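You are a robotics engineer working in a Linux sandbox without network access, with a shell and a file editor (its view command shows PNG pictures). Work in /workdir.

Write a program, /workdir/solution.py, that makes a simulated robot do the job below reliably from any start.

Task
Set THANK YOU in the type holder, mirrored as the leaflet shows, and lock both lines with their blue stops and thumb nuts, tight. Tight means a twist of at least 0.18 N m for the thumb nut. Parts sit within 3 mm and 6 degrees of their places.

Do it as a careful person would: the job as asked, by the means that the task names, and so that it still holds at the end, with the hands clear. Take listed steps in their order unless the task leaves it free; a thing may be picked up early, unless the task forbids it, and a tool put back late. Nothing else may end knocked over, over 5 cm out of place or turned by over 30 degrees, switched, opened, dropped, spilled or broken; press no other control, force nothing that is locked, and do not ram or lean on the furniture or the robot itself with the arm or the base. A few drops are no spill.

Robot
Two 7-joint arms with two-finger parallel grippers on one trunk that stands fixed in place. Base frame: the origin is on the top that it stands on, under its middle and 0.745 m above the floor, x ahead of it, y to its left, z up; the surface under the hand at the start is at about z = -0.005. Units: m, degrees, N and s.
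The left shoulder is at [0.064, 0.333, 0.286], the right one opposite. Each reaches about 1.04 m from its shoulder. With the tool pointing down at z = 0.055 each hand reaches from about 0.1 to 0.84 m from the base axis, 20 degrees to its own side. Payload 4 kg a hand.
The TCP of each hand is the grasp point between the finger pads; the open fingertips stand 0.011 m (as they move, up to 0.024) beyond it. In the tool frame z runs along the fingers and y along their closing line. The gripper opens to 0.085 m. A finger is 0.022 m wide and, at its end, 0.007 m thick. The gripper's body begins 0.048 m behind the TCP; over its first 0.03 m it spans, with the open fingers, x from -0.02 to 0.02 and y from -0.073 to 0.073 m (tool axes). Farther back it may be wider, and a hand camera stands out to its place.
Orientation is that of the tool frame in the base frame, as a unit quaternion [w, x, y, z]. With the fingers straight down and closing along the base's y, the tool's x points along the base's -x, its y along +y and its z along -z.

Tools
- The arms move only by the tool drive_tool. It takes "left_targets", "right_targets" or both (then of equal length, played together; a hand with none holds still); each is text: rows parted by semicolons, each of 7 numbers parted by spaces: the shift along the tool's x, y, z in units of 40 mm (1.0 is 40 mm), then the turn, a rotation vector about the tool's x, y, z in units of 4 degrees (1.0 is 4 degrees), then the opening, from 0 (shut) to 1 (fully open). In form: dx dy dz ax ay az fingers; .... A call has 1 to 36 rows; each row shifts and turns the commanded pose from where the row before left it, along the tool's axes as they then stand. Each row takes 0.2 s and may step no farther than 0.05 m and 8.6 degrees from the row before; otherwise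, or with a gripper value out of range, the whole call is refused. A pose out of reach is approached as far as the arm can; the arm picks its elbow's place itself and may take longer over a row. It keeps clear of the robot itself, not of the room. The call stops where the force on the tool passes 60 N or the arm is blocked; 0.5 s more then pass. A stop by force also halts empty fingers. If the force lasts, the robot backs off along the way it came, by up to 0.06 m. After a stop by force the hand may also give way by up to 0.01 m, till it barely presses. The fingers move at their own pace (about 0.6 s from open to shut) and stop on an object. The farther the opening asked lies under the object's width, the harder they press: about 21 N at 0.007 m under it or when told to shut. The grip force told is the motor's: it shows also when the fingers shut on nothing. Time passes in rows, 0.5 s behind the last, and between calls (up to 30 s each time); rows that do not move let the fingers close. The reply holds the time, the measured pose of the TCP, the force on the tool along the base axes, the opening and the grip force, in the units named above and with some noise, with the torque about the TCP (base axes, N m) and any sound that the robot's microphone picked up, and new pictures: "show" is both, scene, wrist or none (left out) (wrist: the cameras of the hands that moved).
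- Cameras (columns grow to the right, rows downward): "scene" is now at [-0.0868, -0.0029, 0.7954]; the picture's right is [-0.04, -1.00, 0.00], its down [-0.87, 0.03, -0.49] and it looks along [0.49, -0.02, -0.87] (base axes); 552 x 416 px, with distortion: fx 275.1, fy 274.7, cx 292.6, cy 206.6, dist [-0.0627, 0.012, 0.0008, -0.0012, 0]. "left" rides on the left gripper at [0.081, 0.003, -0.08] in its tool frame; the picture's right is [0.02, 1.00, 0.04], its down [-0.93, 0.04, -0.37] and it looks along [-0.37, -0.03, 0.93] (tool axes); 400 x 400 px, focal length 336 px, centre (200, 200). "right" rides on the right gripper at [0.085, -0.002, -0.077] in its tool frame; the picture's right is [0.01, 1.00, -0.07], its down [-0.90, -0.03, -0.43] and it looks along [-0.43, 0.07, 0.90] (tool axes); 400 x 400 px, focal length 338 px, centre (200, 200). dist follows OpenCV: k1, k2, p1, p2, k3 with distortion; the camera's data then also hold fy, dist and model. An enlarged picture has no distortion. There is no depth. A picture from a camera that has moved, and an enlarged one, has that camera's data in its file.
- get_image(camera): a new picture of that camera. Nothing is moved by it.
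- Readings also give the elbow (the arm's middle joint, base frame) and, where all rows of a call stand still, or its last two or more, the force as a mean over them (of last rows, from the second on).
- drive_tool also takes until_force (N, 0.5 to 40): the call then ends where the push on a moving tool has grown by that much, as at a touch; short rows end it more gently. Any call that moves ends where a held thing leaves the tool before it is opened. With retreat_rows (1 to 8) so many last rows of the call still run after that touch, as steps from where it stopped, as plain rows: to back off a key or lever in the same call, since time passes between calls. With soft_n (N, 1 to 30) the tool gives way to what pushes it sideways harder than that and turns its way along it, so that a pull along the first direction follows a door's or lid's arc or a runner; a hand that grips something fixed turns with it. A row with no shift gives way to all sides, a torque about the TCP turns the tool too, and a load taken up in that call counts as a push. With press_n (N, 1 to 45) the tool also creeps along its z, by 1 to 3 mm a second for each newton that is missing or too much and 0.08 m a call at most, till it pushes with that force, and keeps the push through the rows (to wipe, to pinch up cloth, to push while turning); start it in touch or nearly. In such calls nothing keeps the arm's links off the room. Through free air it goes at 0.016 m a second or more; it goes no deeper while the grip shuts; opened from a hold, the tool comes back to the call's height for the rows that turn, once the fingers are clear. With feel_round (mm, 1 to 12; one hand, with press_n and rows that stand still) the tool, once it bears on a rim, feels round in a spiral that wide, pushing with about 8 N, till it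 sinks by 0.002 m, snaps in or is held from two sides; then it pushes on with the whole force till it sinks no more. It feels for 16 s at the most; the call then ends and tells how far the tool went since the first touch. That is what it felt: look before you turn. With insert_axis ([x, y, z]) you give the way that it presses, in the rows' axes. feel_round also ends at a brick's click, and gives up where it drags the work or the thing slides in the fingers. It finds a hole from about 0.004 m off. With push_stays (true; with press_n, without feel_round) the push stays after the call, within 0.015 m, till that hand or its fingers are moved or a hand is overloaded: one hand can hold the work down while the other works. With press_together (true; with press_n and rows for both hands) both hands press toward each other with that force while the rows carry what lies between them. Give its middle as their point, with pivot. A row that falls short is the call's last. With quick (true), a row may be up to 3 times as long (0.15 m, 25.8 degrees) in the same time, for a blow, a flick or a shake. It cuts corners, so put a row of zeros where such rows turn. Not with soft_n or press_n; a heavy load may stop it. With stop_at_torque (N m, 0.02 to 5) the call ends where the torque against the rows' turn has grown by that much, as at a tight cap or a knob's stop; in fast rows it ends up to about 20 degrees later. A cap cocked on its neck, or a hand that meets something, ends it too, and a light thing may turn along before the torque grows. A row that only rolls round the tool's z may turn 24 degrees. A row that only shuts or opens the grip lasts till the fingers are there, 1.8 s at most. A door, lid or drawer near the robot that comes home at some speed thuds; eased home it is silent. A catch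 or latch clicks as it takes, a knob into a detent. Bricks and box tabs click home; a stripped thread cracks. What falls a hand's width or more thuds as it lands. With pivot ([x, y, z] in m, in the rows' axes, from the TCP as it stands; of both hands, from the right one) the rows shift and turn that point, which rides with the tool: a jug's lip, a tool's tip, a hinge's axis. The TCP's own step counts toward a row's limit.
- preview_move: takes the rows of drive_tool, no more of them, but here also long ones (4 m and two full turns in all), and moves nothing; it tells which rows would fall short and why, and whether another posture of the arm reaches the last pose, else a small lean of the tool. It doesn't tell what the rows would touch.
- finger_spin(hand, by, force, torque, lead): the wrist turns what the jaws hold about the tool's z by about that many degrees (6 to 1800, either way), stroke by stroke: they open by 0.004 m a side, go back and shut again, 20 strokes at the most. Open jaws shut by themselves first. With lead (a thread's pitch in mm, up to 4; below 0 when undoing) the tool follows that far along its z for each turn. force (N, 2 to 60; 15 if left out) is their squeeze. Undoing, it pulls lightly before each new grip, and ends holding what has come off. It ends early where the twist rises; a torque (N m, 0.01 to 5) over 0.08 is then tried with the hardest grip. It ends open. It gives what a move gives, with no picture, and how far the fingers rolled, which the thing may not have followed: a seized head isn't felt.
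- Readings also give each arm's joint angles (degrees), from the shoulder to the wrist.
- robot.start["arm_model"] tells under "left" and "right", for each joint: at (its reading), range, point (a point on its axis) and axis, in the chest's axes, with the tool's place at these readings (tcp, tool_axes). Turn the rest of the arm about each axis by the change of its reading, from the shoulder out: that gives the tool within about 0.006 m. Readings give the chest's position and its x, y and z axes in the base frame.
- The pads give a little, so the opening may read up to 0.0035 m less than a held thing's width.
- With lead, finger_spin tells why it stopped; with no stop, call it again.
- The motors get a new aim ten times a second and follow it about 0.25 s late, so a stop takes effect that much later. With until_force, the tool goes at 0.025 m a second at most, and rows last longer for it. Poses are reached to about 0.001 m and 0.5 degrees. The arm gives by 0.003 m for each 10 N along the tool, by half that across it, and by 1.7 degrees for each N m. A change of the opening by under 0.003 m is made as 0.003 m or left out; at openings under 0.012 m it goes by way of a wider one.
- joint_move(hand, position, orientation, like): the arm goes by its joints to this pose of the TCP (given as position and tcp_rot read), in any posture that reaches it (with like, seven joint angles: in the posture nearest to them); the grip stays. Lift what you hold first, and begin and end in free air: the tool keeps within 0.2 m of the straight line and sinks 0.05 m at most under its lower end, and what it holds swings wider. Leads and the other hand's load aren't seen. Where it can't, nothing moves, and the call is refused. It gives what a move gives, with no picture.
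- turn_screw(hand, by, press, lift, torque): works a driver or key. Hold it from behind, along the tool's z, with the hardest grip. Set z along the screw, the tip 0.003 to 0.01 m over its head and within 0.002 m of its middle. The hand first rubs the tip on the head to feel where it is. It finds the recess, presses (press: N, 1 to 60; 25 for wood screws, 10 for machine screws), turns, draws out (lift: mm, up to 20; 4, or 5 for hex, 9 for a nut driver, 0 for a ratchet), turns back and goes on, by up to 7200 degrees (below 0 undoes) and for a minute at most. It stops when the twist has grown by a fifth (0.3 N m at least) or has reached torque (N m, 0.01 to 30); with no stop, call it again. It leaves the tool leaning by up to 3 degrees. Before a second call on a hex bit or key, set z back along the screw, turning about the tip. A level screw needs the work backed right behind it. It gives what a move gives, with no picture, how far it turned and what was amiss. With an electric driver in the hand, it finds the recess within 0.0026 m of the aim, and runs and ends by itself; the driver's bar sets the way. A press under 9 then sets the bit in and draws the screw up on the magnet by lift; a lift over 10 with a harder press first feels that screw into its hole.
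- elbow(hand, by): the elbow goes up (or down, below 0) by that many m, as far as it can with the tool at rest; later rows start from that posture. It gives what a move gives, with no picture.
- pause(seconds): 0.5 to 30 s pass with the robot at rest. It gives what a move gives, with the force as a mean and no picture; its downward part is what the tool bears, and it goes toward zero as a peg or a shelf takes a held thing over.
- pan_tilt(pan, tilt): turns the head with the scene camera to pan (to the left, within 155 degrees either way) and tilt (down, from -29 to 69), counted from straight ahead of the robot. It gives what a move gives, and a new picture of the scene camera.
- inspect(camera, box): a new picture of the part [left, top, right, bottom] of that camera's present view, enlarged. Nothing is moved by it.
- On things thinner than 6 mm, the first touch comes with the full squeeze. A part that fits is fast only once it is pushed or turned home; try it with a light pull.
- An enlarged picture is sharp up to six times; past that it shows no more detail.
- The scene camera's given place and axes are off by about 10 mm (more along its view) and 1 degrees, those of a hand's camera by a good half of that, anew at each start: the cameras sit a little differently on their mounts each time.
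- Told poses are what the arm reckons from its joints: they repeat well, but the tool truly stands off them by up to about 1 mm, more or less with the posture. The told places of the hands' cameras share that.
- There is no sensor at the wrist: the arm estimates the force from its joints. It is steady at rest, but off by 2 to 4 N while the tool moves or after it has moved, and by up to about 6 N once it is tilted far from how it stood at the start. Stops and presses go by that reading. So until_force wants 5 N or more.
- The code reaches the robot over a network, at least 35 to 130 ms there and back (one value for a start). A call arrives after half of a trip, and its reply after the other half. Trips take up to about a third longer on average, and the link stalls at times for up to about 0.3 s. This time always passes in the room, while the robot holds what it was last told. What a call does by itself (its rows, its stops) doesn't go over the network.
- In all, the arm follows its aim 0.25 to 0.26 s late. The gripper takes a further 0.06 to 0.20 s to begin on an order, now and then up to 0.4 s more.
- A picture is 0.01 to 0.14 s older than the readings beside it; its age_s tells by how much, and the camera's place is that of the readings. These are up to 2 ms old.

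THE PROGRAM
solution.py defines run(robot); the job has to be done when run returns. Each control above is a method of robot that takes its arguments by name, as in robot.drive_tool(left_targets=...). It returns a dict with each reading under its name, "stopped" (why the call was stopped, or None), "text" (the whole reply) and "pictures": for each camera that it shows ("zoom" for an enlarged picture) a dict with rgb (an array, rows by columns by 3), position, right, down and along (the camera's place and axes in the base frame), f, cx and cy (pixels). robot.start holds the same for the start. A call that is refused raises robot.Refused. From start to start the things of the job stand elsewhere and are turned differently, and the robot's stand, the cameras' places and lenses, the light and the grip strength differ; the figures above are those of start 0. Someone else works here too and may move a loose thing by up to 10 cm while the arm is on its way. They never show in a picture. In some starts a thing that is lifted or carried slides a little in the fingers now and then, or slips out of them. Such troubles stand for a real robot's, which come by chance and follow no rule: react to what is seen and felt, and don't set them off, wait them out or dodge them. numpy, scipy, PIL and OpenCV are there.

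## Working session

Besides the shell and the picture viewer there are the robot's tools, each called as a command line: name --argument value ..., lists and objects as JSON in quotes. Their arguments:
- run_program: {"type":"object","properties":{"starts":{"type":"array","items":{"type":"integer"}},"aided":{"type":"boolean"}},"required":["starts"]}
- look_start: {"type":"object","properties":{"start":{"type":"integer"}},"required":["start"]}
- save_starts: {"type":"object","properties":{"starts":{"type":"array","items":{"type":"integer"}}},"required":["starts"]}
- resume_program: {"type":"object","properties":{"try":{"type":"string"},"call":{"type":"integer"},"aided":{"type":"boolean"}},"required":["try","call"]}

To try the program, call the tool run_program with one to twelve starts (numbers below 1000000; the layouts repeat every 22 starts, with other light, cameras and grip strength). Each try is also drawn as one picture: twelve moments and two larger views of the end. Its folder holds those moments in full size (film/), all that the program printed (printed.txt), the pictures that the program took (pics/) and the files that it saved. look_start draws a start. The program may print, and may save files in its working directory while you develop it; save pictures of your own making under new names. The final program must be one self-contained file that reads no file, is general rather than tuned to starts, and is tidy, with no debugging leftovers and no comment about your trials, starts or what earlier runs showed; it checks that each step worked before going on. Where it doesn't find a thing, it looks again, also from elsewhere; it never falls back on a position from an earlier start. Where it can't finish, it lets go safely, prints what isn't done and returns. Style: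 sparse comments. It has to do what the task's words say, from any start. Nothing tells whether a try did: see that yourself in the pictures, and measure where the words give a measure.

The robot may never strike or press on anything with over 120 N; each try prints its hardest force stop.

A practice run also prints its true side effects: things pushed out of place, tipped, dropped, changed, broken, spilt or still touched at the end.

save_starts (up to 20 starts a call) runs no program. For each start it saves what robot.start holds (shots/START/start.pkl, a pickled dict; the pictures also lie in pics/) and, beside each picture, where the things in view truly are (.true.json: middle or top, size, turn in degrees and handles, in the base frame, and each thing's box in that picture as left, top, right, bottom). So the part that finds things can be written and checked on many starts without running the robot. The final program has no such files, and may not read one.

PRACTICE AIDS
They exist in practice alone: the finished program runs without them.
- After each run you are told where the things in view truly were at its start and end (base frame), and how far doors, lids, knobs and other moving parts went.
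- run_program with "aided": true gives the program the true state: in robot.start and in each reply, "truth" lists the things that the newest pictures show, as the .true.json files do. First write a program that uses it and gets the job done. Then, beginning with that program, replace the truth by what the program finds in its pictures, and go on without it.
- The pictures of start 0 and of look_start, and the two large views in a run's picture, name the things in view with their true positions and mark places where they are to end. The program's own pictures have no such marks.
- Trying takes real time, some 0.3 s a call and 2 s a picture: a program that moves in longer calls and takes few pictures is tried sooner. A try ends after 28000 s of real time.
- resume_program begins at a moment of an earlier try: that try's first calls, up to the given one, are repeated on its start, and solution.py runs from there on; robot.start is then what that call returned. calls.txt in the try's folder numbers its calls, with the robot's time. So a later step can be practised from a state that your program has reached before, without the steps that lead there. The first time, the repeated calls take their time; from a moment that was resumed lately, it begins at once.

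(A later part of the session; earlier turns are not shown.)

run_program --starts '[132,133,134,135,136,137,139,140,141,142,145,204]'

```text
start 132: the program ran to its end; ended at 1365 s after 656 calls; force stops 0; side effects: none; picture: runs/049_start132/film.png
truly, at the start (base frame, m): letter t type middle [0.449, 0.152, 0.015], turned 76.0 degrees; letter h type middle [0.363, 0.185, 0.007], turned -166.0 degrees; letter a type middle [0.563, -0.002, 0.007], turned 93.0 degrees; letter n type middle [0.625, 0.111, 0.007], turned 153.0 degrees; letter k type middle [0.51, -0.049, 0.007], turned -154.0 degrees; letter y type middle [0.414, -0.128, 0.007], turned -105.0 degrees; letter o type middle [0.45, 0.231, 0.007], turned -159.0 degrees; letter u type middle [0.526, 0.27, 0.007], turned -104.0 degrees; short spacing block middle [0.131, -0.263, 0.004], turned -91.0 degrees; end stop middle [0.206, -0.115, 0.004], turned -133.0 degrees; long spacing block middle [0.3, -0.238, 0.004], turned -107.0 degrees; end stop middle [0.224, 0.013, 0.007], turned 120.0 degrees; thumb nut middle [0.289, 0.127, 0.001], turned -111.0 degrees; thumb nut middle [0.423, -0.073, 0.001], turned 105.0 degrees; leaflet middle [0.295, 0.29, 0.121], turned 39.0 degrees; type board middle [0.527, 0.158, -0.001], turned 31.0 degrees
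truly, at the end (base frame, m): letter t type middle [0.378, 0.109, 0.019], turned 39.0 degrees; letter h type middle [0.366, 0.099, 0.019], turned 39.0 degrees; letter a type middle [0.352, 0.088, 0.019], turned 39.0 degrees; letter n type middle [0.338, 0.077, 0.019], turned -141.0 degrees; letter k type middle [0.325, 0.066, 0.019], turned 39.0 degrees; letter y type middle [0.395, 0.061, 0.019], turned 39.0 degrees; letter o type middle [0.381, 0.049, 0.019], turned 39.0 degrees; letter u type middle [0.367, 0.038, 0.019], turned 39.0 degrees; end stop middle [0.342, 0.017, 0.016], turned 39.0 degrees; long spacing block middle [0.412, 0.075, 0.016], turned 39.0 degrees; end stop middle [0.299, 0.045, 0.016], turned 39.0 degrees; thumb nut middle [0.29, 0.038, 0.021], turned 78.0 degrees; thumb nut middle [0.333, 0.01, 0.021], turned -7.0 degrees; leaflet middle [0.295, 0.29, 0.121], turned 39.0 degrees
THANK YOU is set and both lines are locked.

start 133: the program ran to its end; ended at 1488 s after 718 calls; force stops 0; side effects: none; picture: runs/049_start133/film.png
truly, at the start (base frame, m): letter t type middle [0.157, -0.553, 0.005], turned 6.0 degrees; letter h type middle [0.524, -0.72, 0.005], turned -179.0 degrees; letter a type middle [0.342, -0.686, 0.014], turned -130.0 degrees; letter n type middle [0.377, -0.644, 0.014], turned 49.0 degrees; letter k type middle [0.252, -0.594, 0.014], turned 113.0 degrees; letter y type middle [0.366, -0.491, 0.005], turned 7.0 degrees; letter o type middle [0.39, -0.399, 0.005], turned 110.0 degrees; letter u type middle [0.441, -0.527, 0.005], turned 17.0 degrees; short spacing block middle [0.119, -0.196, 0.003], turned -101.0 degrees; end stop middle [0.331, -0.276, 0.003], turned 73.0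 degrees; long spacing block middle [0.105, -0.418, 0.003], turned 133.0 degrees; end stop middle [0.226, -0.516, 0.003], turned -106.0 degrees; thumb nut middle [0.232, -0.249, 0.0], turned 47.0 degrees; thumb nut middle [0.179, -0.439, 0.0], turned 1.0 degrees; leaflet middle [0.395, -0.14, 0.126], turned -49.0 degrees; type board middle [0.306, -0.639, -0.001], turned -18.0 degrees
truly, at the end (base frame, m): letter t type middle [0.321, -0.42, 0.017], turned -48.0 degrees; letter h type middle [0.311, -0.409, 0.017], turned 132.0 degrees; letter a type middle [0.3, -0.397, 0.017], turned -48.0 degrees; letter n type middle [0.289, -0.385, 0.017], turned -48.0 degrees; letter k type middle [0.278, -0.373, 0.017], turned -47.0 degrees; letter y type middle [0.276, -0.439, 0.017], turned -48.0 degrees; letter o type middle [0.265, -0.426, 0.017], turned 132.0 degrees; letter u type middle [0.254, -0.414, 0.017], turned -48.0 degrees; short spacing block middle [0.329, -0.429, 0.015], turned 132.0 degrees; end stop middle [0.233, -0.39, 0.015], turned -47.0 degrees; long spacing block middle [0.29, -0.454, 0.015], turned 132.0 degrees; end stop middle [0.258, -0.35, 0.015], turned -48.0 degrees; thumb nut middle [0.25, -0.342, 0.019], turned 9.0 degrees; thumb nut middle [0.226, -0.383, 0.019], turned -12.0 degrees; type board middle [0.306, -0.639, -0.001], turned -18.0 degrees
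THANK YOU is set and both lines are locked.

start 134: the program ran to its end; ended at 3 s after 4 calls; force stops 0; side effects: none; picture: runs/049_start134/film.png
truly, at the start (base frame, m): letter t type middle [0.478, -0.625, 0.012], turned -6.0 degrees; letter h type middle [0.44, -0.433, 0.001], turned 158.0 degrees; letter a type middle [0.233, -0.521, 0.004], turned 144.0 degrees; letter n type middle [0.529, -0.434, 0.004], turned -30.0 degrees; letter k type middle [0.331, -0.477, 0.004], turned 170.0 degrees; letter y type middle [0.572, -0.415, 0.004], turned 47.0 degrees; letter o type middle [0.452, -0.356, 0.004], turned -142.0 degrees; letter u type middle [0.559, -0.702, 0.004], turned -109.0 degrees; short spacing block middle [0.348, -0.267, 0.002], turned 26.0 degrees; end stop middle [0.254, -0.42, 0.002], turned -159.0 degrees; long spacing block middle [0.469, -0.304, 0.002], turned 43.0 degrees; end stop middle [0.01, -0.162, 0.002], turned 171.0 degrees; thumb nut middle [0.281, -0.228, -0.001], turned 77.0 degrees; type board middle [0.496, -0.575, -0.003], turned -52.0 degrees; leaflet middle [0.563, -0.188, 0.123], turned -48.0 degrees
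truly, at the end (base frame, m): letter t type middle [0.478, -0.625, 0.012], turned -6.0 degrees; letter h type middle [0.44, -0.433, 0.001], turned 158.0 degrees; letter a type middle [0.233, -0.521, 0.004], turned 144.0 degrees; letter n type middle [0.529, -0.434, 0.004], turned -30.0 degrees; letter k type middle [0.331, -0.477, 0.004], turned 170.0 degrees; letter y type middle [0.572, -0.415, 0.004], turned 47.0 degrees; letter o type middle [0.452, -0.356, 0.004], turned -142.0 degrees; letter u type middle [0.559, -0.702, 0.004], turned -109.0 degrees; short spacing block middle [0.348, -0.267, 0.002], turned 26.0 degrees; end stop middle [0.254, -0.42, 0.002], turned -159.0 degrees; long spacing block middle [0.469, -0.304, 0.002], turned 43.0 degrees; end stop middle [0.01, -0.162, 0.002], turned 171.0 degrees; thumb nut middle [0.281, -0.228, -0.001], turned 77.0 degrees; type board middle [0.496, -0.575, -0.003], turned -52.0 degrees; leaflet middle [0.563, -0.188, 0.123], turned -48.0 degrees
Stopped because it found no way there; nothing moved. Not done: nothing is set.

start 135: the program ran to its end; ended at 1515 s after 734 calls; force stops 0; side effects: none; picture: runs/049_start135/film.png
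truly, at the start (base frame, m): letter t type middle [0.283, -0.558, 0.007], turned -127.0 degrees; letter h type middle [0.542, -0.598, 0.015], turned -28.0 degrees; letter a type middle [0.341, -0.506, 0.007], turned -82.0 degrees; letter n type middle [0.3, -0.481, 0.007], turned 180.0 degrees; letter k type middle [0.642, -0.434, 0.007], turned 97.0 degrees; letter y type middle [0.549, -0.39, 0.007], turned 66.0 degrees; letter o type middle [0.593, -0.493, 0.007], turned -46.0 degrees; letter u type middle [0.492, -0.49, 0.007], turned -114.0 degrees; end stop middle [0.25, -0.513, 0.005], turned -79.0 degrees; long spacing block middle [0.276, -0.401, 0.005], turned -105.0 degrees; end stop middle [0.397, -0.269, 0.005], turned -29.0 degrees; thumb nut middle [0.402, -0.531, 0.002], turned -38.0 degrees; thumb nut middle [0.272, -0.228, 0.002], turned -14.0 degrees; leaflet middle [0.567, -0.191, 0.127], turned -36.0 degrees; type board middle [0.549, -0.637, 0.0], turned -27.0 degrees
truly, at the end (base frame, m): letter a type middle [0.435, -0.398, 0.018], turned -39.0 degrees; letter n type middle [0.422, -0.388, 0.018], turned 141.0 degrees; letter k type middle [0.41, -0.378, 0.018], turned -39.0 degrees; letter u type middle [0.393, -0.422, 0.018], turned -39.0 degrees; end stop middle [0.386, -0.358, 0.016], turned -38.0 degrees; end stop middle [0.369, -0.402, 0.016], turned -39.0 degrees; thumb nut middle [0.378, -0.352, 0.021], turned -24.0 degrees; thumb nut middle [0.361, -0.396, 0.021], turned -95.0 degrees
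THANK YOU is set and both lines are locked.

start 136: the program ran to its end; ended at 1619 s after 766 calls; force stops 0; side effects: none; picture: runs/049_start136/film.png
truly, at the start (base frame, m): letter t type middle [0.625, -0.579, 0.005], turned 163.0 degrees; letter h type middle [0.378, -0.541, 0.002], turned -143.0 degrees; letter a type middle [0.33, -0.597, 0.005], turned -107.0 degrees; letter n type middle [0.373, -0.272, 0.005], turned -96.0 degrees; letter k type middle [0.401, -0.666, 0.005], turned -177.0 degrees; letter y type middle [0.551, -0.464, 0.005], turned -46.0 degrees; letter o type middle [0.584, -0.662, 0.005], turned -176.0 degrees; letter u type middle [0.441, -0.447, 0.014], turned 14.0 degrees; short spacing block middle [0.203, -0.41, 0.003], turned 174.0 degrees; end stop middle [0.279, -0.531, 0.003], turned 180.0 degrees; long spacing block middle [0.251, -0.43, 0.003], turned -94.0 degrees; end stop middle [0.179, -0.148, 0.003], turned 102.0 degrees; thumb nut middle [0.168, -0.358, 0.0], turned 124.0 degrees; thumb nut middle [0.219, -0.241, 0.0], turned 64.0 degrees; type board middle [0.461, -0.512, -0.002], turned -46.0 degrees; leaflet middle [0.507, -0.165, 0.135], turned -37.0 degrees
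truly, at the end (base frame, m): letter t type middle [0.38, -0.375, 0.017], turned -43.0 degrees; letter h type middle [0.369, -0.364, 0.017], turned -43.0 degrees; letter a type middle [0.356, -0.352, 0.017], turned -43.0 degrees; letter n type middle [0.342, -0.34, 0.017], turned -43.0 degrees; letter k type middle [0.33, -0.328, 0.017], turned -43.0 degrees; letter y type middle [0.334, -0.398, 0.017], turned -43.0 degrees; letter o type middle [0.321, -0.386, 0.017], turned 137.0 degrees; letter u type middle [0.308, -0.374, 0.017], turned -42.0 degrees; short spacing block middle [0.389, -0.384, 0.015], turned 137.0 degrees; end stop middle [0.306, -0.306, 0.015], turned -44.0 degrees; long spacing block middle [0.35, -0.414, 0.015], turned -43.0 degrees; end stop middle [0.285, -0.352, 0.015], turned -43.0 degrees; thumb nut middle [0.298, -0.297, 0.02], turned -164.0 degrees; thumb nut middle [0.276, -0.344, 0.02], turned 70.0 degrees; leaflet middle [0.507, -0.165, 0.135], turned -37.0 degrees
THANK YOU is set and both lines are locked.

start 137: the program ran to its end; ended at 2101 s after 960 calls; force stops 0; side effects: none; picture: runs/049_start137/film.png
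truly, at the start (base frame, m): letter t type middle [0.417, -0.579, 0.017], turned 148.0 degrees; letter h type middle [0.315, -0.606, 0.009], turned -91.0 degrees; letter n type middle [0.311, -0.213, 0.009], turned 158.0 degrees; letter k type middle [0.248, -0.479, 0.009], turned 44.0 degrees; letter y type middle [0.499, -0.469, 0.009], turned -73.0 degrees; letter o type middle [0.416, -0.307, 0.009], turned 150.0 degrees; letter u type middle [0.236, -0.572, 0.009], turned -56.0 degrees; short spacing block middle [0.243, -0.158, 0.007], turned -104.0 degrees; end stop middle [0.213, -0.415, 0.007], turned -176.0 degrees; long spacing block middle [0.172, -0.19, 0.007], turned 9.0 degrees; thumb nut middle [0.402, -0.353, 0.004], turned -98.0 degrees; thumb nut middle [0.083, -0.208, 0.004], turned 41.0 degrees; leaflet middle [0.479, -0.171, 0.133], turned -50.0 degrees; type board middle [0.395, -0.535, 0.002], turned -66.0 degrees
truly, at the end (base frame, m): letter t type middle [0.331, -0.335, 0.021], turned -48.0 degrees; letter h type middle [0.32, -0.324, 0.021], turned -48.0 degrees; letter a type middle [0.309, -0.311, 0.021], turned -48.0 degrees; letter n type middle [0.297, -0.298, 0.021], turned -48.0 degrees; letter k type middle [0.286, -0.286, 0.021], turned -48.0 degrees; letter y type middle [0.284, -0.354, 0.021], turned -48.0 degrees; letter o type middle [0.273, -0.341, 0.021], turned -48.0 degrees; letter u type middle [0.261, -0.328, 0.021], turned -48.0 degrees; short spacing block middle [0.339, -0.344, 0.019], turned 132.0 degrees; end stop middle [0.265, -0.262, 0.019], turned -48.0 degrees; long spacing block middle [0.299, -0.37, 0.019], turned -48.0 degrees; end stop middle [0.24, -0.304, 0.019], turned -48.0 degrees; thumb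 nut middle [0.257, -0.253, 0.023], turned -128.0 degrees; thumb nut middle [0.232, -0.296, 0.023], turned -76.0 degrees; leaflet middle [0.479, -0.171, 0.133], turned -50.0 degrees
THANK YOU is set and both lines are locked.

start 139: the program ran to its end; ended at 1746 s after 854 calls; force stops 0; side effects: none; picture: runs/049_start139/film.png
truly, at the start (base frame, m): letter t type middle [0.422, -0.694, 0.003], turned -68.0 degrees; letter h type middle [0.552, -0.449, 0.003], turned -36.0 degrees; letter a type middle [0.457, -0.57, 0.011], turned 166.0 degrees; letter n type middle [0.558, -0.601, 0.011], turned 158.0 degrees; letter k type middle [0.64, -0.504, 0.003], turned 153.0 degrees; letter y type middle [0.514, -0.397, 0.003], turned 7.0 degrees; letter o type middle [0.205, -0.386, 0.003], turned 149.0 degrees; letter u type middle [0.301, -0.477, 0.003], turned 20.0 degrees; short spacing block middle [0.239, -0.401, 0.001], turned 7.0 degrees; end stop middle [0.351, -0.257, 0.001], turned -40.0 degrees; long spacing block middle [0.208, -0.186, 0.001], turned -79.0 degrees; end stop middle [0.067, -0.191, 0.001], turned 160.0 degrees; thumb nut middle [0.15, -0.328, -0.002], turned -164.0 degrees; leaflet middle [0.555, -0.186, 0.135], turned -53.0 degrees; type board middle [0.487, -0.554, -0.004], turned -59.0 degrees
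truly, at the end (base frame, m): letter t type middle [0.389, -0.367, 0.015], turned -39.0 degrees; letter h type middle [0.377, -0.357, 0.015], turned -39.0 degrees; letter a type middle [0.363, -0.347, 0.015], turned -39.0 degrees; letter n type middle [0.35, -0.335, 0.015], turned 141.0 degrees; letter k type middle [0.336, -0.325, 0.015], turned -39.0 degrees; letter y type middle [0.345, -0.394, 0.015], turned -39.0 degrees; letter o type middle [0.332, -0.382, 0.015], turned 141.0 degrees; letter u type middle [0.318, -0.372, 0.015], turned -39.0 degrees; short spacing block middle [0.399, -0.375, 0.013], turned -39.0 degrees; end stop middle [0.311, -0.305, 0.013], turned -40.0 degrees; long spacing block middle [0.363, -0.407, 0.013], turned 141.0 degrees; end stop middle [0.293, -0.352, 0.013], turned -39.0 degrees; thumb nut middle [0.302, -0.297, 0.017], turned 161.0 degrees; thumb nut middle [0.284, -0.344, 0.017], turned -139.0 degrees
THANK YOU is set and both lines are locked.

start 140: the program ran to its end; ended at 1294 s after 604 calls; force stops 0; side effects: none; picture: runs/049_start140/film.png
truly, at the start (base frame, m): letter t type middle [0.71, 0.248, 0.003], turned -17.0 degrees; letter h type middle [0.796, 0.244, 0.003], turned 103.0 degrees; letter a type middle [0.738, 0.285, 0.003], turned 43.0 degrees; letter n type middle [0.434, 0.06, 0.003], turned 108.0 degrees; letter k type middle [0.543, 0.424, 0.011], turned 41.0 degrees; letter y type middle [0.75, 0.499, 0.003], turned 62.0 degrees; letter o type middle [0.569, 0.166, 0.003], turned 174.0 degrees; letter u type middle [0.604, 0.395, 0.011], turned 15.0 degrees; short spacing block middle [0.34, 0.003, 0.0], turned -88.0 degrees; end stop middle [0.424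, -0.069, 0.0], turned 144.0 degrees; long spacing block middle [0.292, 0.155, 0.0], turned 120.0 degrees; end stop middle [0.507, 0.009, 0.0], turned -167.0 degrees; thumb nut middle [0.32, 0.231, -0.003], turned -122.0 degrees; thumb nut middle [0.509, 0.129, -0.003], turned 83.0 degrees; leaflet middle [0.328, 0.442, 0.115], turned 53.0 degrees; type board middle [0.63, 0.388, -0.005], turned 4.0 degrees
truly, at the end (base frame, m): letter t type middle [0.47, 0.277, 0.015], turned 42.0 degrees; letter h type middle [0.458, 0.266, 0.015], turned -138.0 degrees; letter a type middle [0.445, 0.254, 0.015], turned 42.0 degrees; letter n type middle [0.431, 0.242, 0.015], turned -138.0 degrees; letter k type middle [0.418, 0.231, 0.015], turned 42.0 degrees; letter y type middle [0.49, 0.228, 0.015], turned 42.0 degrees; letter o type middle [0.476, 0.216, 0.015], turned -138.0 degrees; letter u type middle [0.462, 0.204, 0.015], turned 42.0 degrees; end stop middle [0.437, 0.182, 0.013], turned 41.0 degrees; long spacing block middle [0.506, 0.243, 0.013], turned -138.0 degrees; end stop middle [0.393, 0.209, 0.013], turned 42.0 degrees; thumb nut middle [0.384, 0.201, 0.017], turned -45.0 degrees; thumb nut middle [0.429, 0.174, 0.017], turned -152.0 degrees; leaflet middle [0.328, 0.442, 0.115], turned 53.0 degrees; type board middle [0.63, 0.388, -0.005], turned 4.0 degrees
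THANK YOU is set and both lines are locked.

start 141: the program ran to its end; ended at 1568 s after 760 calls; force stops 0; side effects: none; picture: runs/049_start141/film.png
truly, at the start (base frame, m): letter t type middle [0.454, -0.627, 0.01], turned 3.0 degrees; letter h type middle [0.518, -0.52, 0.018], turned -106.0 degrees; letter a type middle [0.382, -0.599, 0.01], turned 85.0 degrees; letter n type middle [0.706, -0.384, 0.01], turned 37.0 degrees; letter k type middle [0.606, -0.41, 0.01], turned -156.0 degrees; letter y type middle [0.437, -0.311, 0.01], turned -75.0 degrees; letter o type middle [0.623, -0.726, 0.01], turned -75.0 degrees; letter u type middle [0.561, -0.328, 0.01], turned 99.0 degrees; short spacing block middle [0.295, -0.556, 0.008], turned 85.0 degrees; end stop middle [0.207, -0.358, 0.008], turned 33.0 degrees; long spacing block middle [0.269, -0.305, 0.008], turned 6.0 degrees; end stop middle [0.358, -0.491, 0.008], turned -127.0 degrees; thumb nut middle [0.256, -0.379, 0.005], turned -41.0 degrees; thumb nut middle [0.207, -0.282, 0.005], turned -22.0 degrees; leaflet middle [0.537, -0.14, 0.121], turned -37.0 degrees; type board middle [0.567, -0.539, 0.002], turned -29.0 degrees
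truly, at the end (base frame, m): letter h type middle [0.456, -0.396, 0.023], turned 141.0 degrees; letter a type middle [0.442, -0.384, 0.023], turned -39.0 degrees; letter n type middle [0.429, -0.372, 0.023], turned -39.0 degrees; letter k type middle [0.415, -0.362, 0.023], turned -39.0 degrees; letter o type middle [0.41, -0.42, 0.023], turned -40.0 degrees; letter u type middle [0.396, -0.409, 0.023], turned -40.0 degrees; end stop middle [0.371, -0.388, 0.02], turned -40.0 degrees; long spacing block middle [0.441, -0.446, 0.02], turned -40.0 degrees; end stop middle [0.39, -0.341, 0.02], turned -40.0 degrees; thumb nut middle [0.381, -0.334, 0.025], turned -73.0 degrees; thumb nut middle [0.362, -0.381, 0.025], turned -80.0 degrees
THANK YOU is set and both lines are locked.

start 142: the program ran to its end; ended at 1474 s after 701 calls; force stops 0; side effects: none; picture: runs/049_start142/film.png
truly, at the start (base frame, m): letter t type middle [0.647, 0.532, 0.019], turned -53.0 degrees; letter h type middle [0.712, 0.476, 0.011], turned 100.0 degrees; letter a type middle [0.507, 0.202, 0.011], turned -174.0 degrees; letter n type middle [0.376, 0.21, 0.011], turned 176.0 degrees; letter k type middle [0.491, 0.307, 0.011], turned -26.0 degrees; letter y type middle [0.515, 0.711, 0.011], turned -24.0 degrees; letter o type middle [0.525, 0.346, 0.011], turned 157.0 degrees; letter u type middle [0.466, 0.263, 0.011], turned 49.0 degrees; short spacing block middle [0.285, 0.276, 0.009], turned 90.0 degrees; end stop middle [0.326, 0.185, 0.009], turned 114.0 degrees; long spacing block middle [0.376, 0.051, 0.009], turned 59.0 degrees; end stop middle [0.129, 0.155, 0.009], turned -143.0 degrees; thumb nut middle [0.422, 0.129, 0.005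], turned 38.0 degrees; thumb nut middle [0.229, 0.09, 0.005], turned -147.0 degrees; leaflet middle [0.21, 0.566, 0.124], turned 62.0 degrees; type board middle [0.584, 0.527, 0.003], turned 39.0 degrees
truly, at the end (base frame, m): letter a type middle [0.406, 0.405, 0.023], turned 49.0 degrees; letter n type middle [0.393, 0.392, 0.023], turned -131.0 degrees; letter k type middle [0.382, 0.379, 0.023], turned 49.0 degrees; letter o type middle [0.441, 0.371, 0.023], turned -131.0 degrees; letter u type middle [0.43, 0.358, 0.023], turned 48.0 degrees; short spacing block middle [0.437, 0.44, 0.021], turned -131.0 degrees; end stop middle [0.36, 0.354, 0.021], turned 48.0 degrees; long spacing block middle [0.468, 0.402, 0.021], turned -131.0 degrees; end stop middle [0.408, 0.333, 0.021], turned 48.0 degrees; thumb nut middle [0.352, 0.345, 0.026], turned -124.0 degrees; thumb nut middle [0.4, 0.324, 0.026], turned 101.0 degrees; leaflet middle [0.21, 0.566, 0.124], turned 62.0 degrees; type board middle [0.584, 0.527, 0.003], turned 39.0 degrees
THANK YOU is set and both lines are locked.

start 145: the program ran to its end; ended at 1721 s after 807 calls; force stops 0; side effects: none; picture: runs/049_start145/film.png
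truly, at the start (base frame, m): letter h type middle [0.458, -0.398, 0.003], turned 118.0 degrees; letter a type middle [0.284, -0.406, 0.003], turned 128.0 degrees; letter n type middle [0.495, -0.6, 0.011], turned 150.0 degrees; letter k type middle [0.345, -0.507, 0.003], turned -60.0 degrees; letter y type middle [0.596, -0.579, 0.003], turned 169.0 degrees; letter o type middle [0.505, -0.465, 0.003], turned 3.0 degrees; short spacing block middle [0.323, -0.542, 0.001], turned 136.0 degrees; end stop middle [0.371, -0.164, 0.001], turned 61.0 degrees; long spacing block middle [0.29, -0.251, 0.001], turned -67.0 degrees; thumb nut middle [0.303, -0.482, -0.002], turned -159.0 degrees; leaflet middle [0.594, -0.293, 0.115], turned -45.0 degrees; type board middle [0.484, -0.591, -0.004], turned -45.0 degrees
truly, at the end (base frame, m): letter a type middle [0.376, -0.383, 0.015], turned -48.0 degrees; letter n type middle [0.364, -0.37, 0.015], turned 132.0 degrees; letter k type middle [0.353, -0.357, 0.015], turned -48.0 degrees; letter o type middle [0.338, -0.413, 0.015], turned -48.0 degrees; letter u type middle [0.327, -0.4, 0.015], turned -48.0 degrees; end stop middle [0.331, -0.332, 0.013], turned -49.0 degrees; long spacing block middle [0.365, -0.442, 0.013], turned -49.0 degrees; end stop middle [0.305, -0.376, 0.013], turned -49.0 degrees; thumb nut middle [0.298, -0.367, 0.017], turned -104.0 degrees; thumb nut middle [0.324, -0.325, 0.017], turned -80.0 degrees
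THANK YOU is set and both lines are locked.

start 204: the program ran to its end; ended at 2193 s after 990 calls; force stops 0; side effects: none; picture: runs/049_start204/film.png
truly, at the start (base frame, m): letter t type middle [0.264, 0.387, 0.005], turned -84.0 degrees; letter h type middle [0.073, 0.607, 0.005], turned -67.0 degrees; letter a type middle [0.024, 0.544, 0.005], turned -83.0 degrees; letter k type middle [0.314, 0.314, 0.005], turned 16.0 degrees; letter y type middle [0.308, 0.408, 0.005], turned 80.0 degrees; letter o type middle [0.292, 0.591, 0.005], turned -58.0 degrees; short spacing block middle [0.251, 0.181, 0.003], turned -116.0 degrees; end stop middle [0.221, -0.146, 0.003], turned 111.0 degrees; long spacing block middle [0.097, 0.101, 0.003], turned 47.0 degrees; end stop middle [0.067, 0.195, 0.003], turned 166.0 degrees; thumb nut middle [0.313, 0.019, -0.001], turned -28.0 degrees; thumb nut middle [0.212, 0.096, -0.001], turned 99.0 degrees; type board middle [0.167, 0.498, -0.003], turned 95.0 degrees
truly, at the end (base frame, m): letter t type middle [0.119, 0.309, 0.016], turned 95.0 degrees; letter h type middle [0.12, 0.294, 0.016], turned 94.0 degrees; letter a type middle [0.121, 0.277, 0.016], turned 94.0 degrees; letter n type middle [0.122, 0.26, 0.016], turned -86.0 degrees; letter k type middle [0.124, 0.243, 0.016], turned 94.0 degrees; letter y type middle [0.166, 0.296, 0.016], turned 94.0 degrees; letter o type middle [0.167, 0.278, 0.016], turned 94.0 degrees; letter u type middle [0.168, 0.262, 0.016], turned 94.0 degrees; short spacing block middle [0.118, 0.321, 0.014], turned -85.0 degrees; end stop middle [0.171, 0.23, 0.014], turned 94.0 degrees; long spacing block middle [0.164, 0.317, 0.014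], turned -86.0 degrees; end stop middle [0.126, 0.212, 0.014], turned 94.0 degrees; thumb nut middle [0.172, 0.219, 0.018], turned 71.0 degrees; thumb nut middle [0.127, 0.201, 0.018], turned 121.0 degrees
THANK YOU is set and both lines are locked.
```

```bash
cd /workdir && cut -c1-420 runs/049_start134/calls.txt; echo; head -8 runs/048_start46/calls.txt | cut -c1-330; head -4 runs/048_start46/log.txt; cat dev/src/b_kin.py | sed -n 1,75p
```

```text
1 0.1 s get_image
2 1.2 s drive_tool
3 3.3 s drive_tool

1 0.1 s get_image
2 1.7 s drive_tool
3 3.9 s drive_tool
4 11.8 s joint_move
5 13.2 s drive_tool
6 14.8 s drive_tool
7 22.9 s joint_move
8 30.9 s drive_tool
[   3      4s] get_ready()
[   4     12s]   take_posture(pose[447.2 229.5 450. ]h-14.6l0.0) = None j[ 15  13   1  66   0 102   1] 
[   7     23s]   take_posture(pose[ 349.3 -606.3  450. ]h-43.7l0.0) = None j[-42  13   2  66   0 102   0] 
[   7     23s] find_holder(view)

# ---------------------------------------------------------------- arm model

SHOULDER_Z, UPPER_ARM, FOREARM, HAND = 0.286, 0.4208, 0.3143, 0.3095
SPAN = (0.252, 0.729)
FULL_GAP, FINGER_HALF_WIDTH = 0.085, 0.011


def tip_reach(gap):
    """How far the fingertips stand beyond the TCP."""
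    return np.sqrt(0.057 ** 2 - (gap / 2 - 0.0058) ** 2) - 0.0326


def finger_balls(gap):
    """The fingers as balls (x, y, z, radius) in the tool frame."""
    y, tip = gap / 2 / MM, tip_reach(gap) / MM
    balls = [(x, y + dy, tip - dz, 0)
             for x in (-11, 11) for dy in (0, 2.5, 5, 7.5) for dz in (0, 5, 9, 13, 17, 22)]
    balls += [(x, y + dy, tip, 0) for x in (-5.5, 0, 5.5) for dy in (0, 7.5)]
    balls += [(x, y + 9, tip - dz, 5) for x in (-3, 3) for dz in (14, 22, 32)]
    balls = np.array(balls) * MM
    return np.concatenate([balls, balls * [1, -1, 1, 1]])


def hand_balls(gap):
    """Knuckles, gripper body, wrist and cameras as balls in the tool frame."""
    y = gap / 2 / MM
    balls = [(x, y + dy, -27, 12) for x in (-8, 8) for dy in (5, 20)]
    balls += [(0, 12, -66, 20), (0, min(53, y + 28), -58, 20), (0, 45, -85, 20), (50, 25, -160, 25)]
    balls += [(x, -side, z, radius) for x, side, z, radius in balls]
    balls += [(0, 0, z, 42) for z in (-110, -150, -190, -230, -270)]
    balls += [(0, 0, -310, 55), (88, 0, -92, 28), (55, 0, -120, 25)]
    return np.array(balls) * MM


def hand_screens(tool, gap):
    """Boxes round what the hand's camera sees of the gripper."""
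    y, tip = gap / 2 + 0.5 * MM, tip_reach(gap)
    side = [box((-0.0115, 0.0115), (y, y + 0.008), (-0.015, tip + MM)),
            box((-0.011, 0.011), (y, y + 0.016), (-0.025, tip - 0.007)),
            box((-0.021, 0.021), (y - 0.003, y + 0.034), (-0.04, tip - 0.034)),
            box((-0.022, 0.022), (-MM, 0.075), (-0.08, -0.036))]
    return moved(tool, side) + moved(tool @ frame(axes=turn(Z, 180)), side)


def elbow_up(base, tool):
    """Joint angles, elbow and wrist of an arm whose elbow is over its shoulder-wrist line."""
    shoulder = base + SHOULDER_Z * Z
    wrist = tool[..., :3, 3] - HAND * tool[..., :3, 2]
    way = wrist - shoulder
    cosine = (length(way) ** 2 - UPPER_ARM ** 2 - FOREARM ** 2) / (2 * UPPER_ARM * FOREARM)
    bend = np.arccos(np.clip(cosine, -1, 1))
    pitch = np.arctan2(length(way[..., :2]), way[..., 2])
    pitch -= np.arctan2(FOREARM * np.sin(bend), UPPER_ARM + FOREARM * np.cos(bend))
    swing, pitch, bend = bearing(way), np.degrees(pitch), np.degrees(bend)
    upper = turn(Z, swing) @ turn(Y, pitch)
    hand = np.swapaxes(upper @ turn(Y, bend), -1, -2) @ tool[..., :3, :3]
    twist = bearing(hand[..., :, 2])
    flex = np.degrees(np.arccos(np.clip(hand[..., 2, 2], -1, 1)))
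    roll = np.degrees(np.arctan2(-hand[..., 2, 1], hand[..., 2, 0]))
    flip = abs(twist) > 90
    joints = np.stack([swing, pitch, 0 * swing, bend, wrap(twist + 180 * flip),
                       np.where(flip, -flex, flex), wrap(roll + 180 * flip)], -1)
    return joints, shoulder + UPPER_ARM * upper[..., :, 2], wrist


def to_polar(base, tool):
    """A tool pose as the wrist's swing and radius, the TCP's height, the lean and the heading."""
    way = tool[..., :3, 3] - HAND * tool[..., :3, 2] - base
    swing = bearing(way)
    axes = turn(Z, -swing) @ tool[..., :3, :3]
    lean = unit(np.cross(-Z, axes[..., :, 2])) * lean_of(tool)[..., None]
    upright = Rotation.from_rotvec(-lean, degrees=True).as_matrix() @ axes
    return np.stack([swing, length(way[..., :2]), tool[..., 2, 3], lean[..., 0], lean[..., 1],
                     bearing(upright[..., :, 0])], -1)
```

save_starts --starts '[134]'

```text
shots/134: start.pkl, pics/000_scene.true.json, pics/000_right.true.json, pics/000_left.true.json
```

View /workdir/runs/049_start134/film.png

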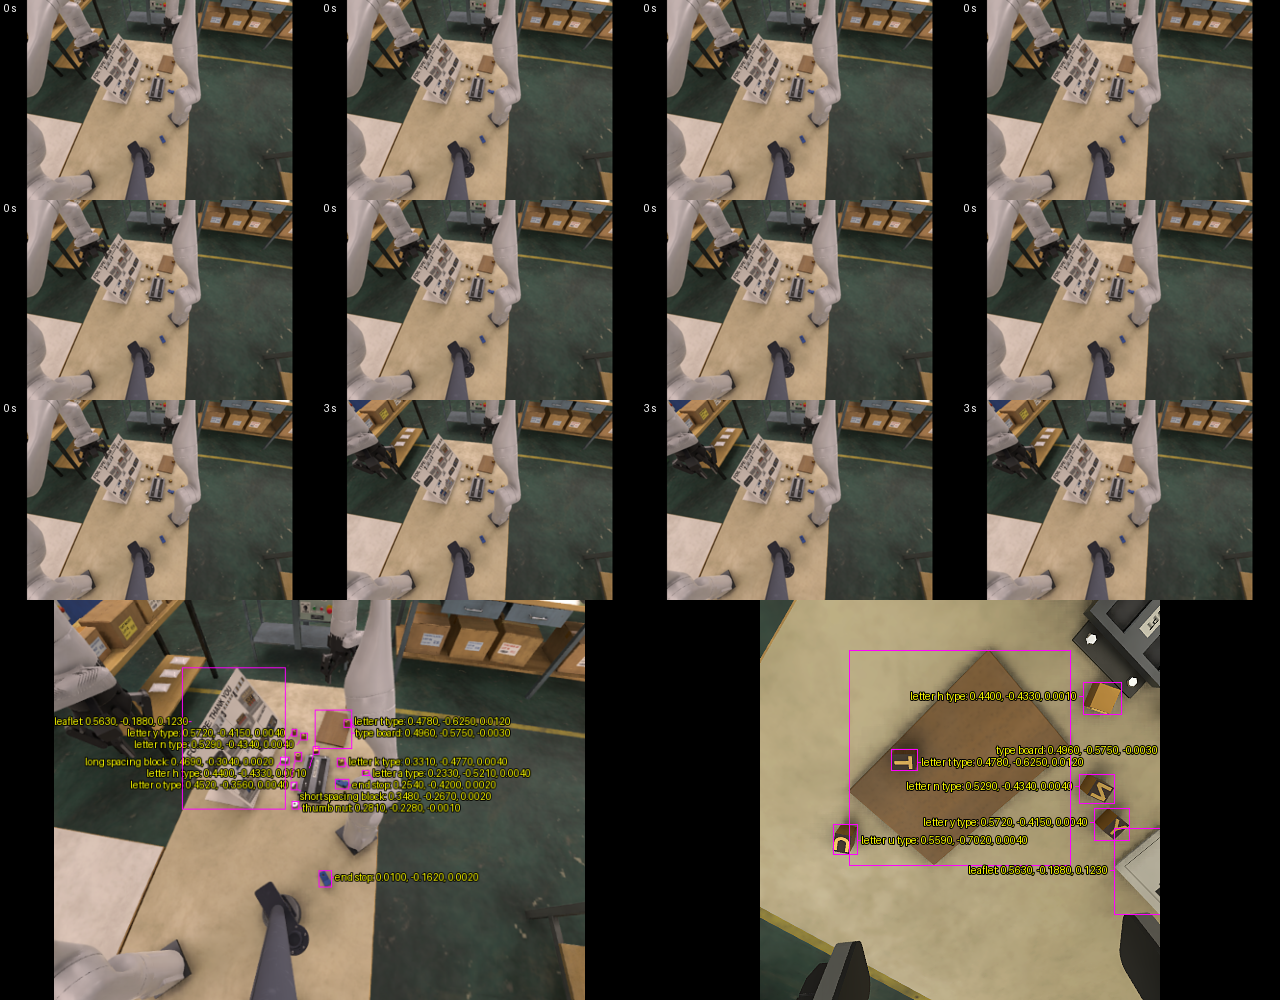

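```bash
cd /workdir && ls && ls dev dev/src && wc -l dev/src/*.py && cat dev/build.sh && cat dev/caltest.py
```

```text
__pycache__
dev
pics
runs
shots
solution.py
start0
dev:
a.png
a.py
b.png
base.py
build.sh
caltest.py
cat.py
collect.py
dv.py
e.py
ed.py
exp.py
exp0.py
final_035.py
final_040.py
final_049.py
fliptest.py
fumble.py
kin_test.py
lg.sh
m0.png
m1.png
m2.png
mont.py
nuts.py
pics.py
seen.py
shortfall.py
show.py
sightings.pkl
src
src_027
src_028
src_029
src_030
src_032
src_033
src_034
src_040
src_046
src_049
sum.sh
t1.py
t10.py
t11.log
t11.py
t2.py
t20.py
t21.py
t22.py
t23.py
t24.py
t25.py
t26.py
t27.py
t28.py
t29.py
t3.py
t30.py
t31.py
t32.py
t33.py
t34.py
t35.py
t36.py
t37.py
t38.py
t4.py
t40.py
t41.py
t42.py
t43.py
t44.py
t45.py
t46.py
t47.py
t48.py
t5.py
t6.py
t7.py
t8.py
t9.py
top.py
trace.py
truth.py
tw.py
tw.sh
x1.py
x2.py

dev/src:
a_geo.py
b_kin.py
c_view.py
d_edges.py
e_holder.py
f_parts.py
f_room.py
g_arm.py
h_plan.py
i_look.py
j_job.py
   112 dev/src/a_geo.py
   135 dev/src/b_kin.py
    78 dev/src/c_view.py
   150 dev/src/d_edges.py
   120 dev/src/e_holder.py
   209 dev/src/f_parts.py
   138 dev/src/f_room.py
   183 dev/src/g_arm.py
   371 dev/src/h_plan.py
   459 dev/src/i_look.py
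   385 dev/src/j_job.py
  2340 total
#!/bin/sh
cd /workdir
python3 - <<'PY'
import glob,re
s='\n\n\n'.join(open(f).read().strip('\n') for f in sorted(glob.glob('dev/src/[a-j]_*.py')))+'\n'
open('solution.py','w').write(re.sub(r'\n{4,}','\n\n\n',s))
PY
[ "$1" = clean ] || cat dev/trace.py "$@" >> solution.py
python3 -m py_compile solution.py


def run(robot):
    job = Job(_Spy(robot))
    job.survey = lambda *a: True
    try:
        job.get_bearings()
        print(f"table {job.world.table * 1e3:.1f} scale {job.world.scale:.3f}")
    except Exception:
        print(_tb.format_exc()[-600:])
    robot.pan_tilt(pan=150, tilt=-25)
    job.stand_clear()
```

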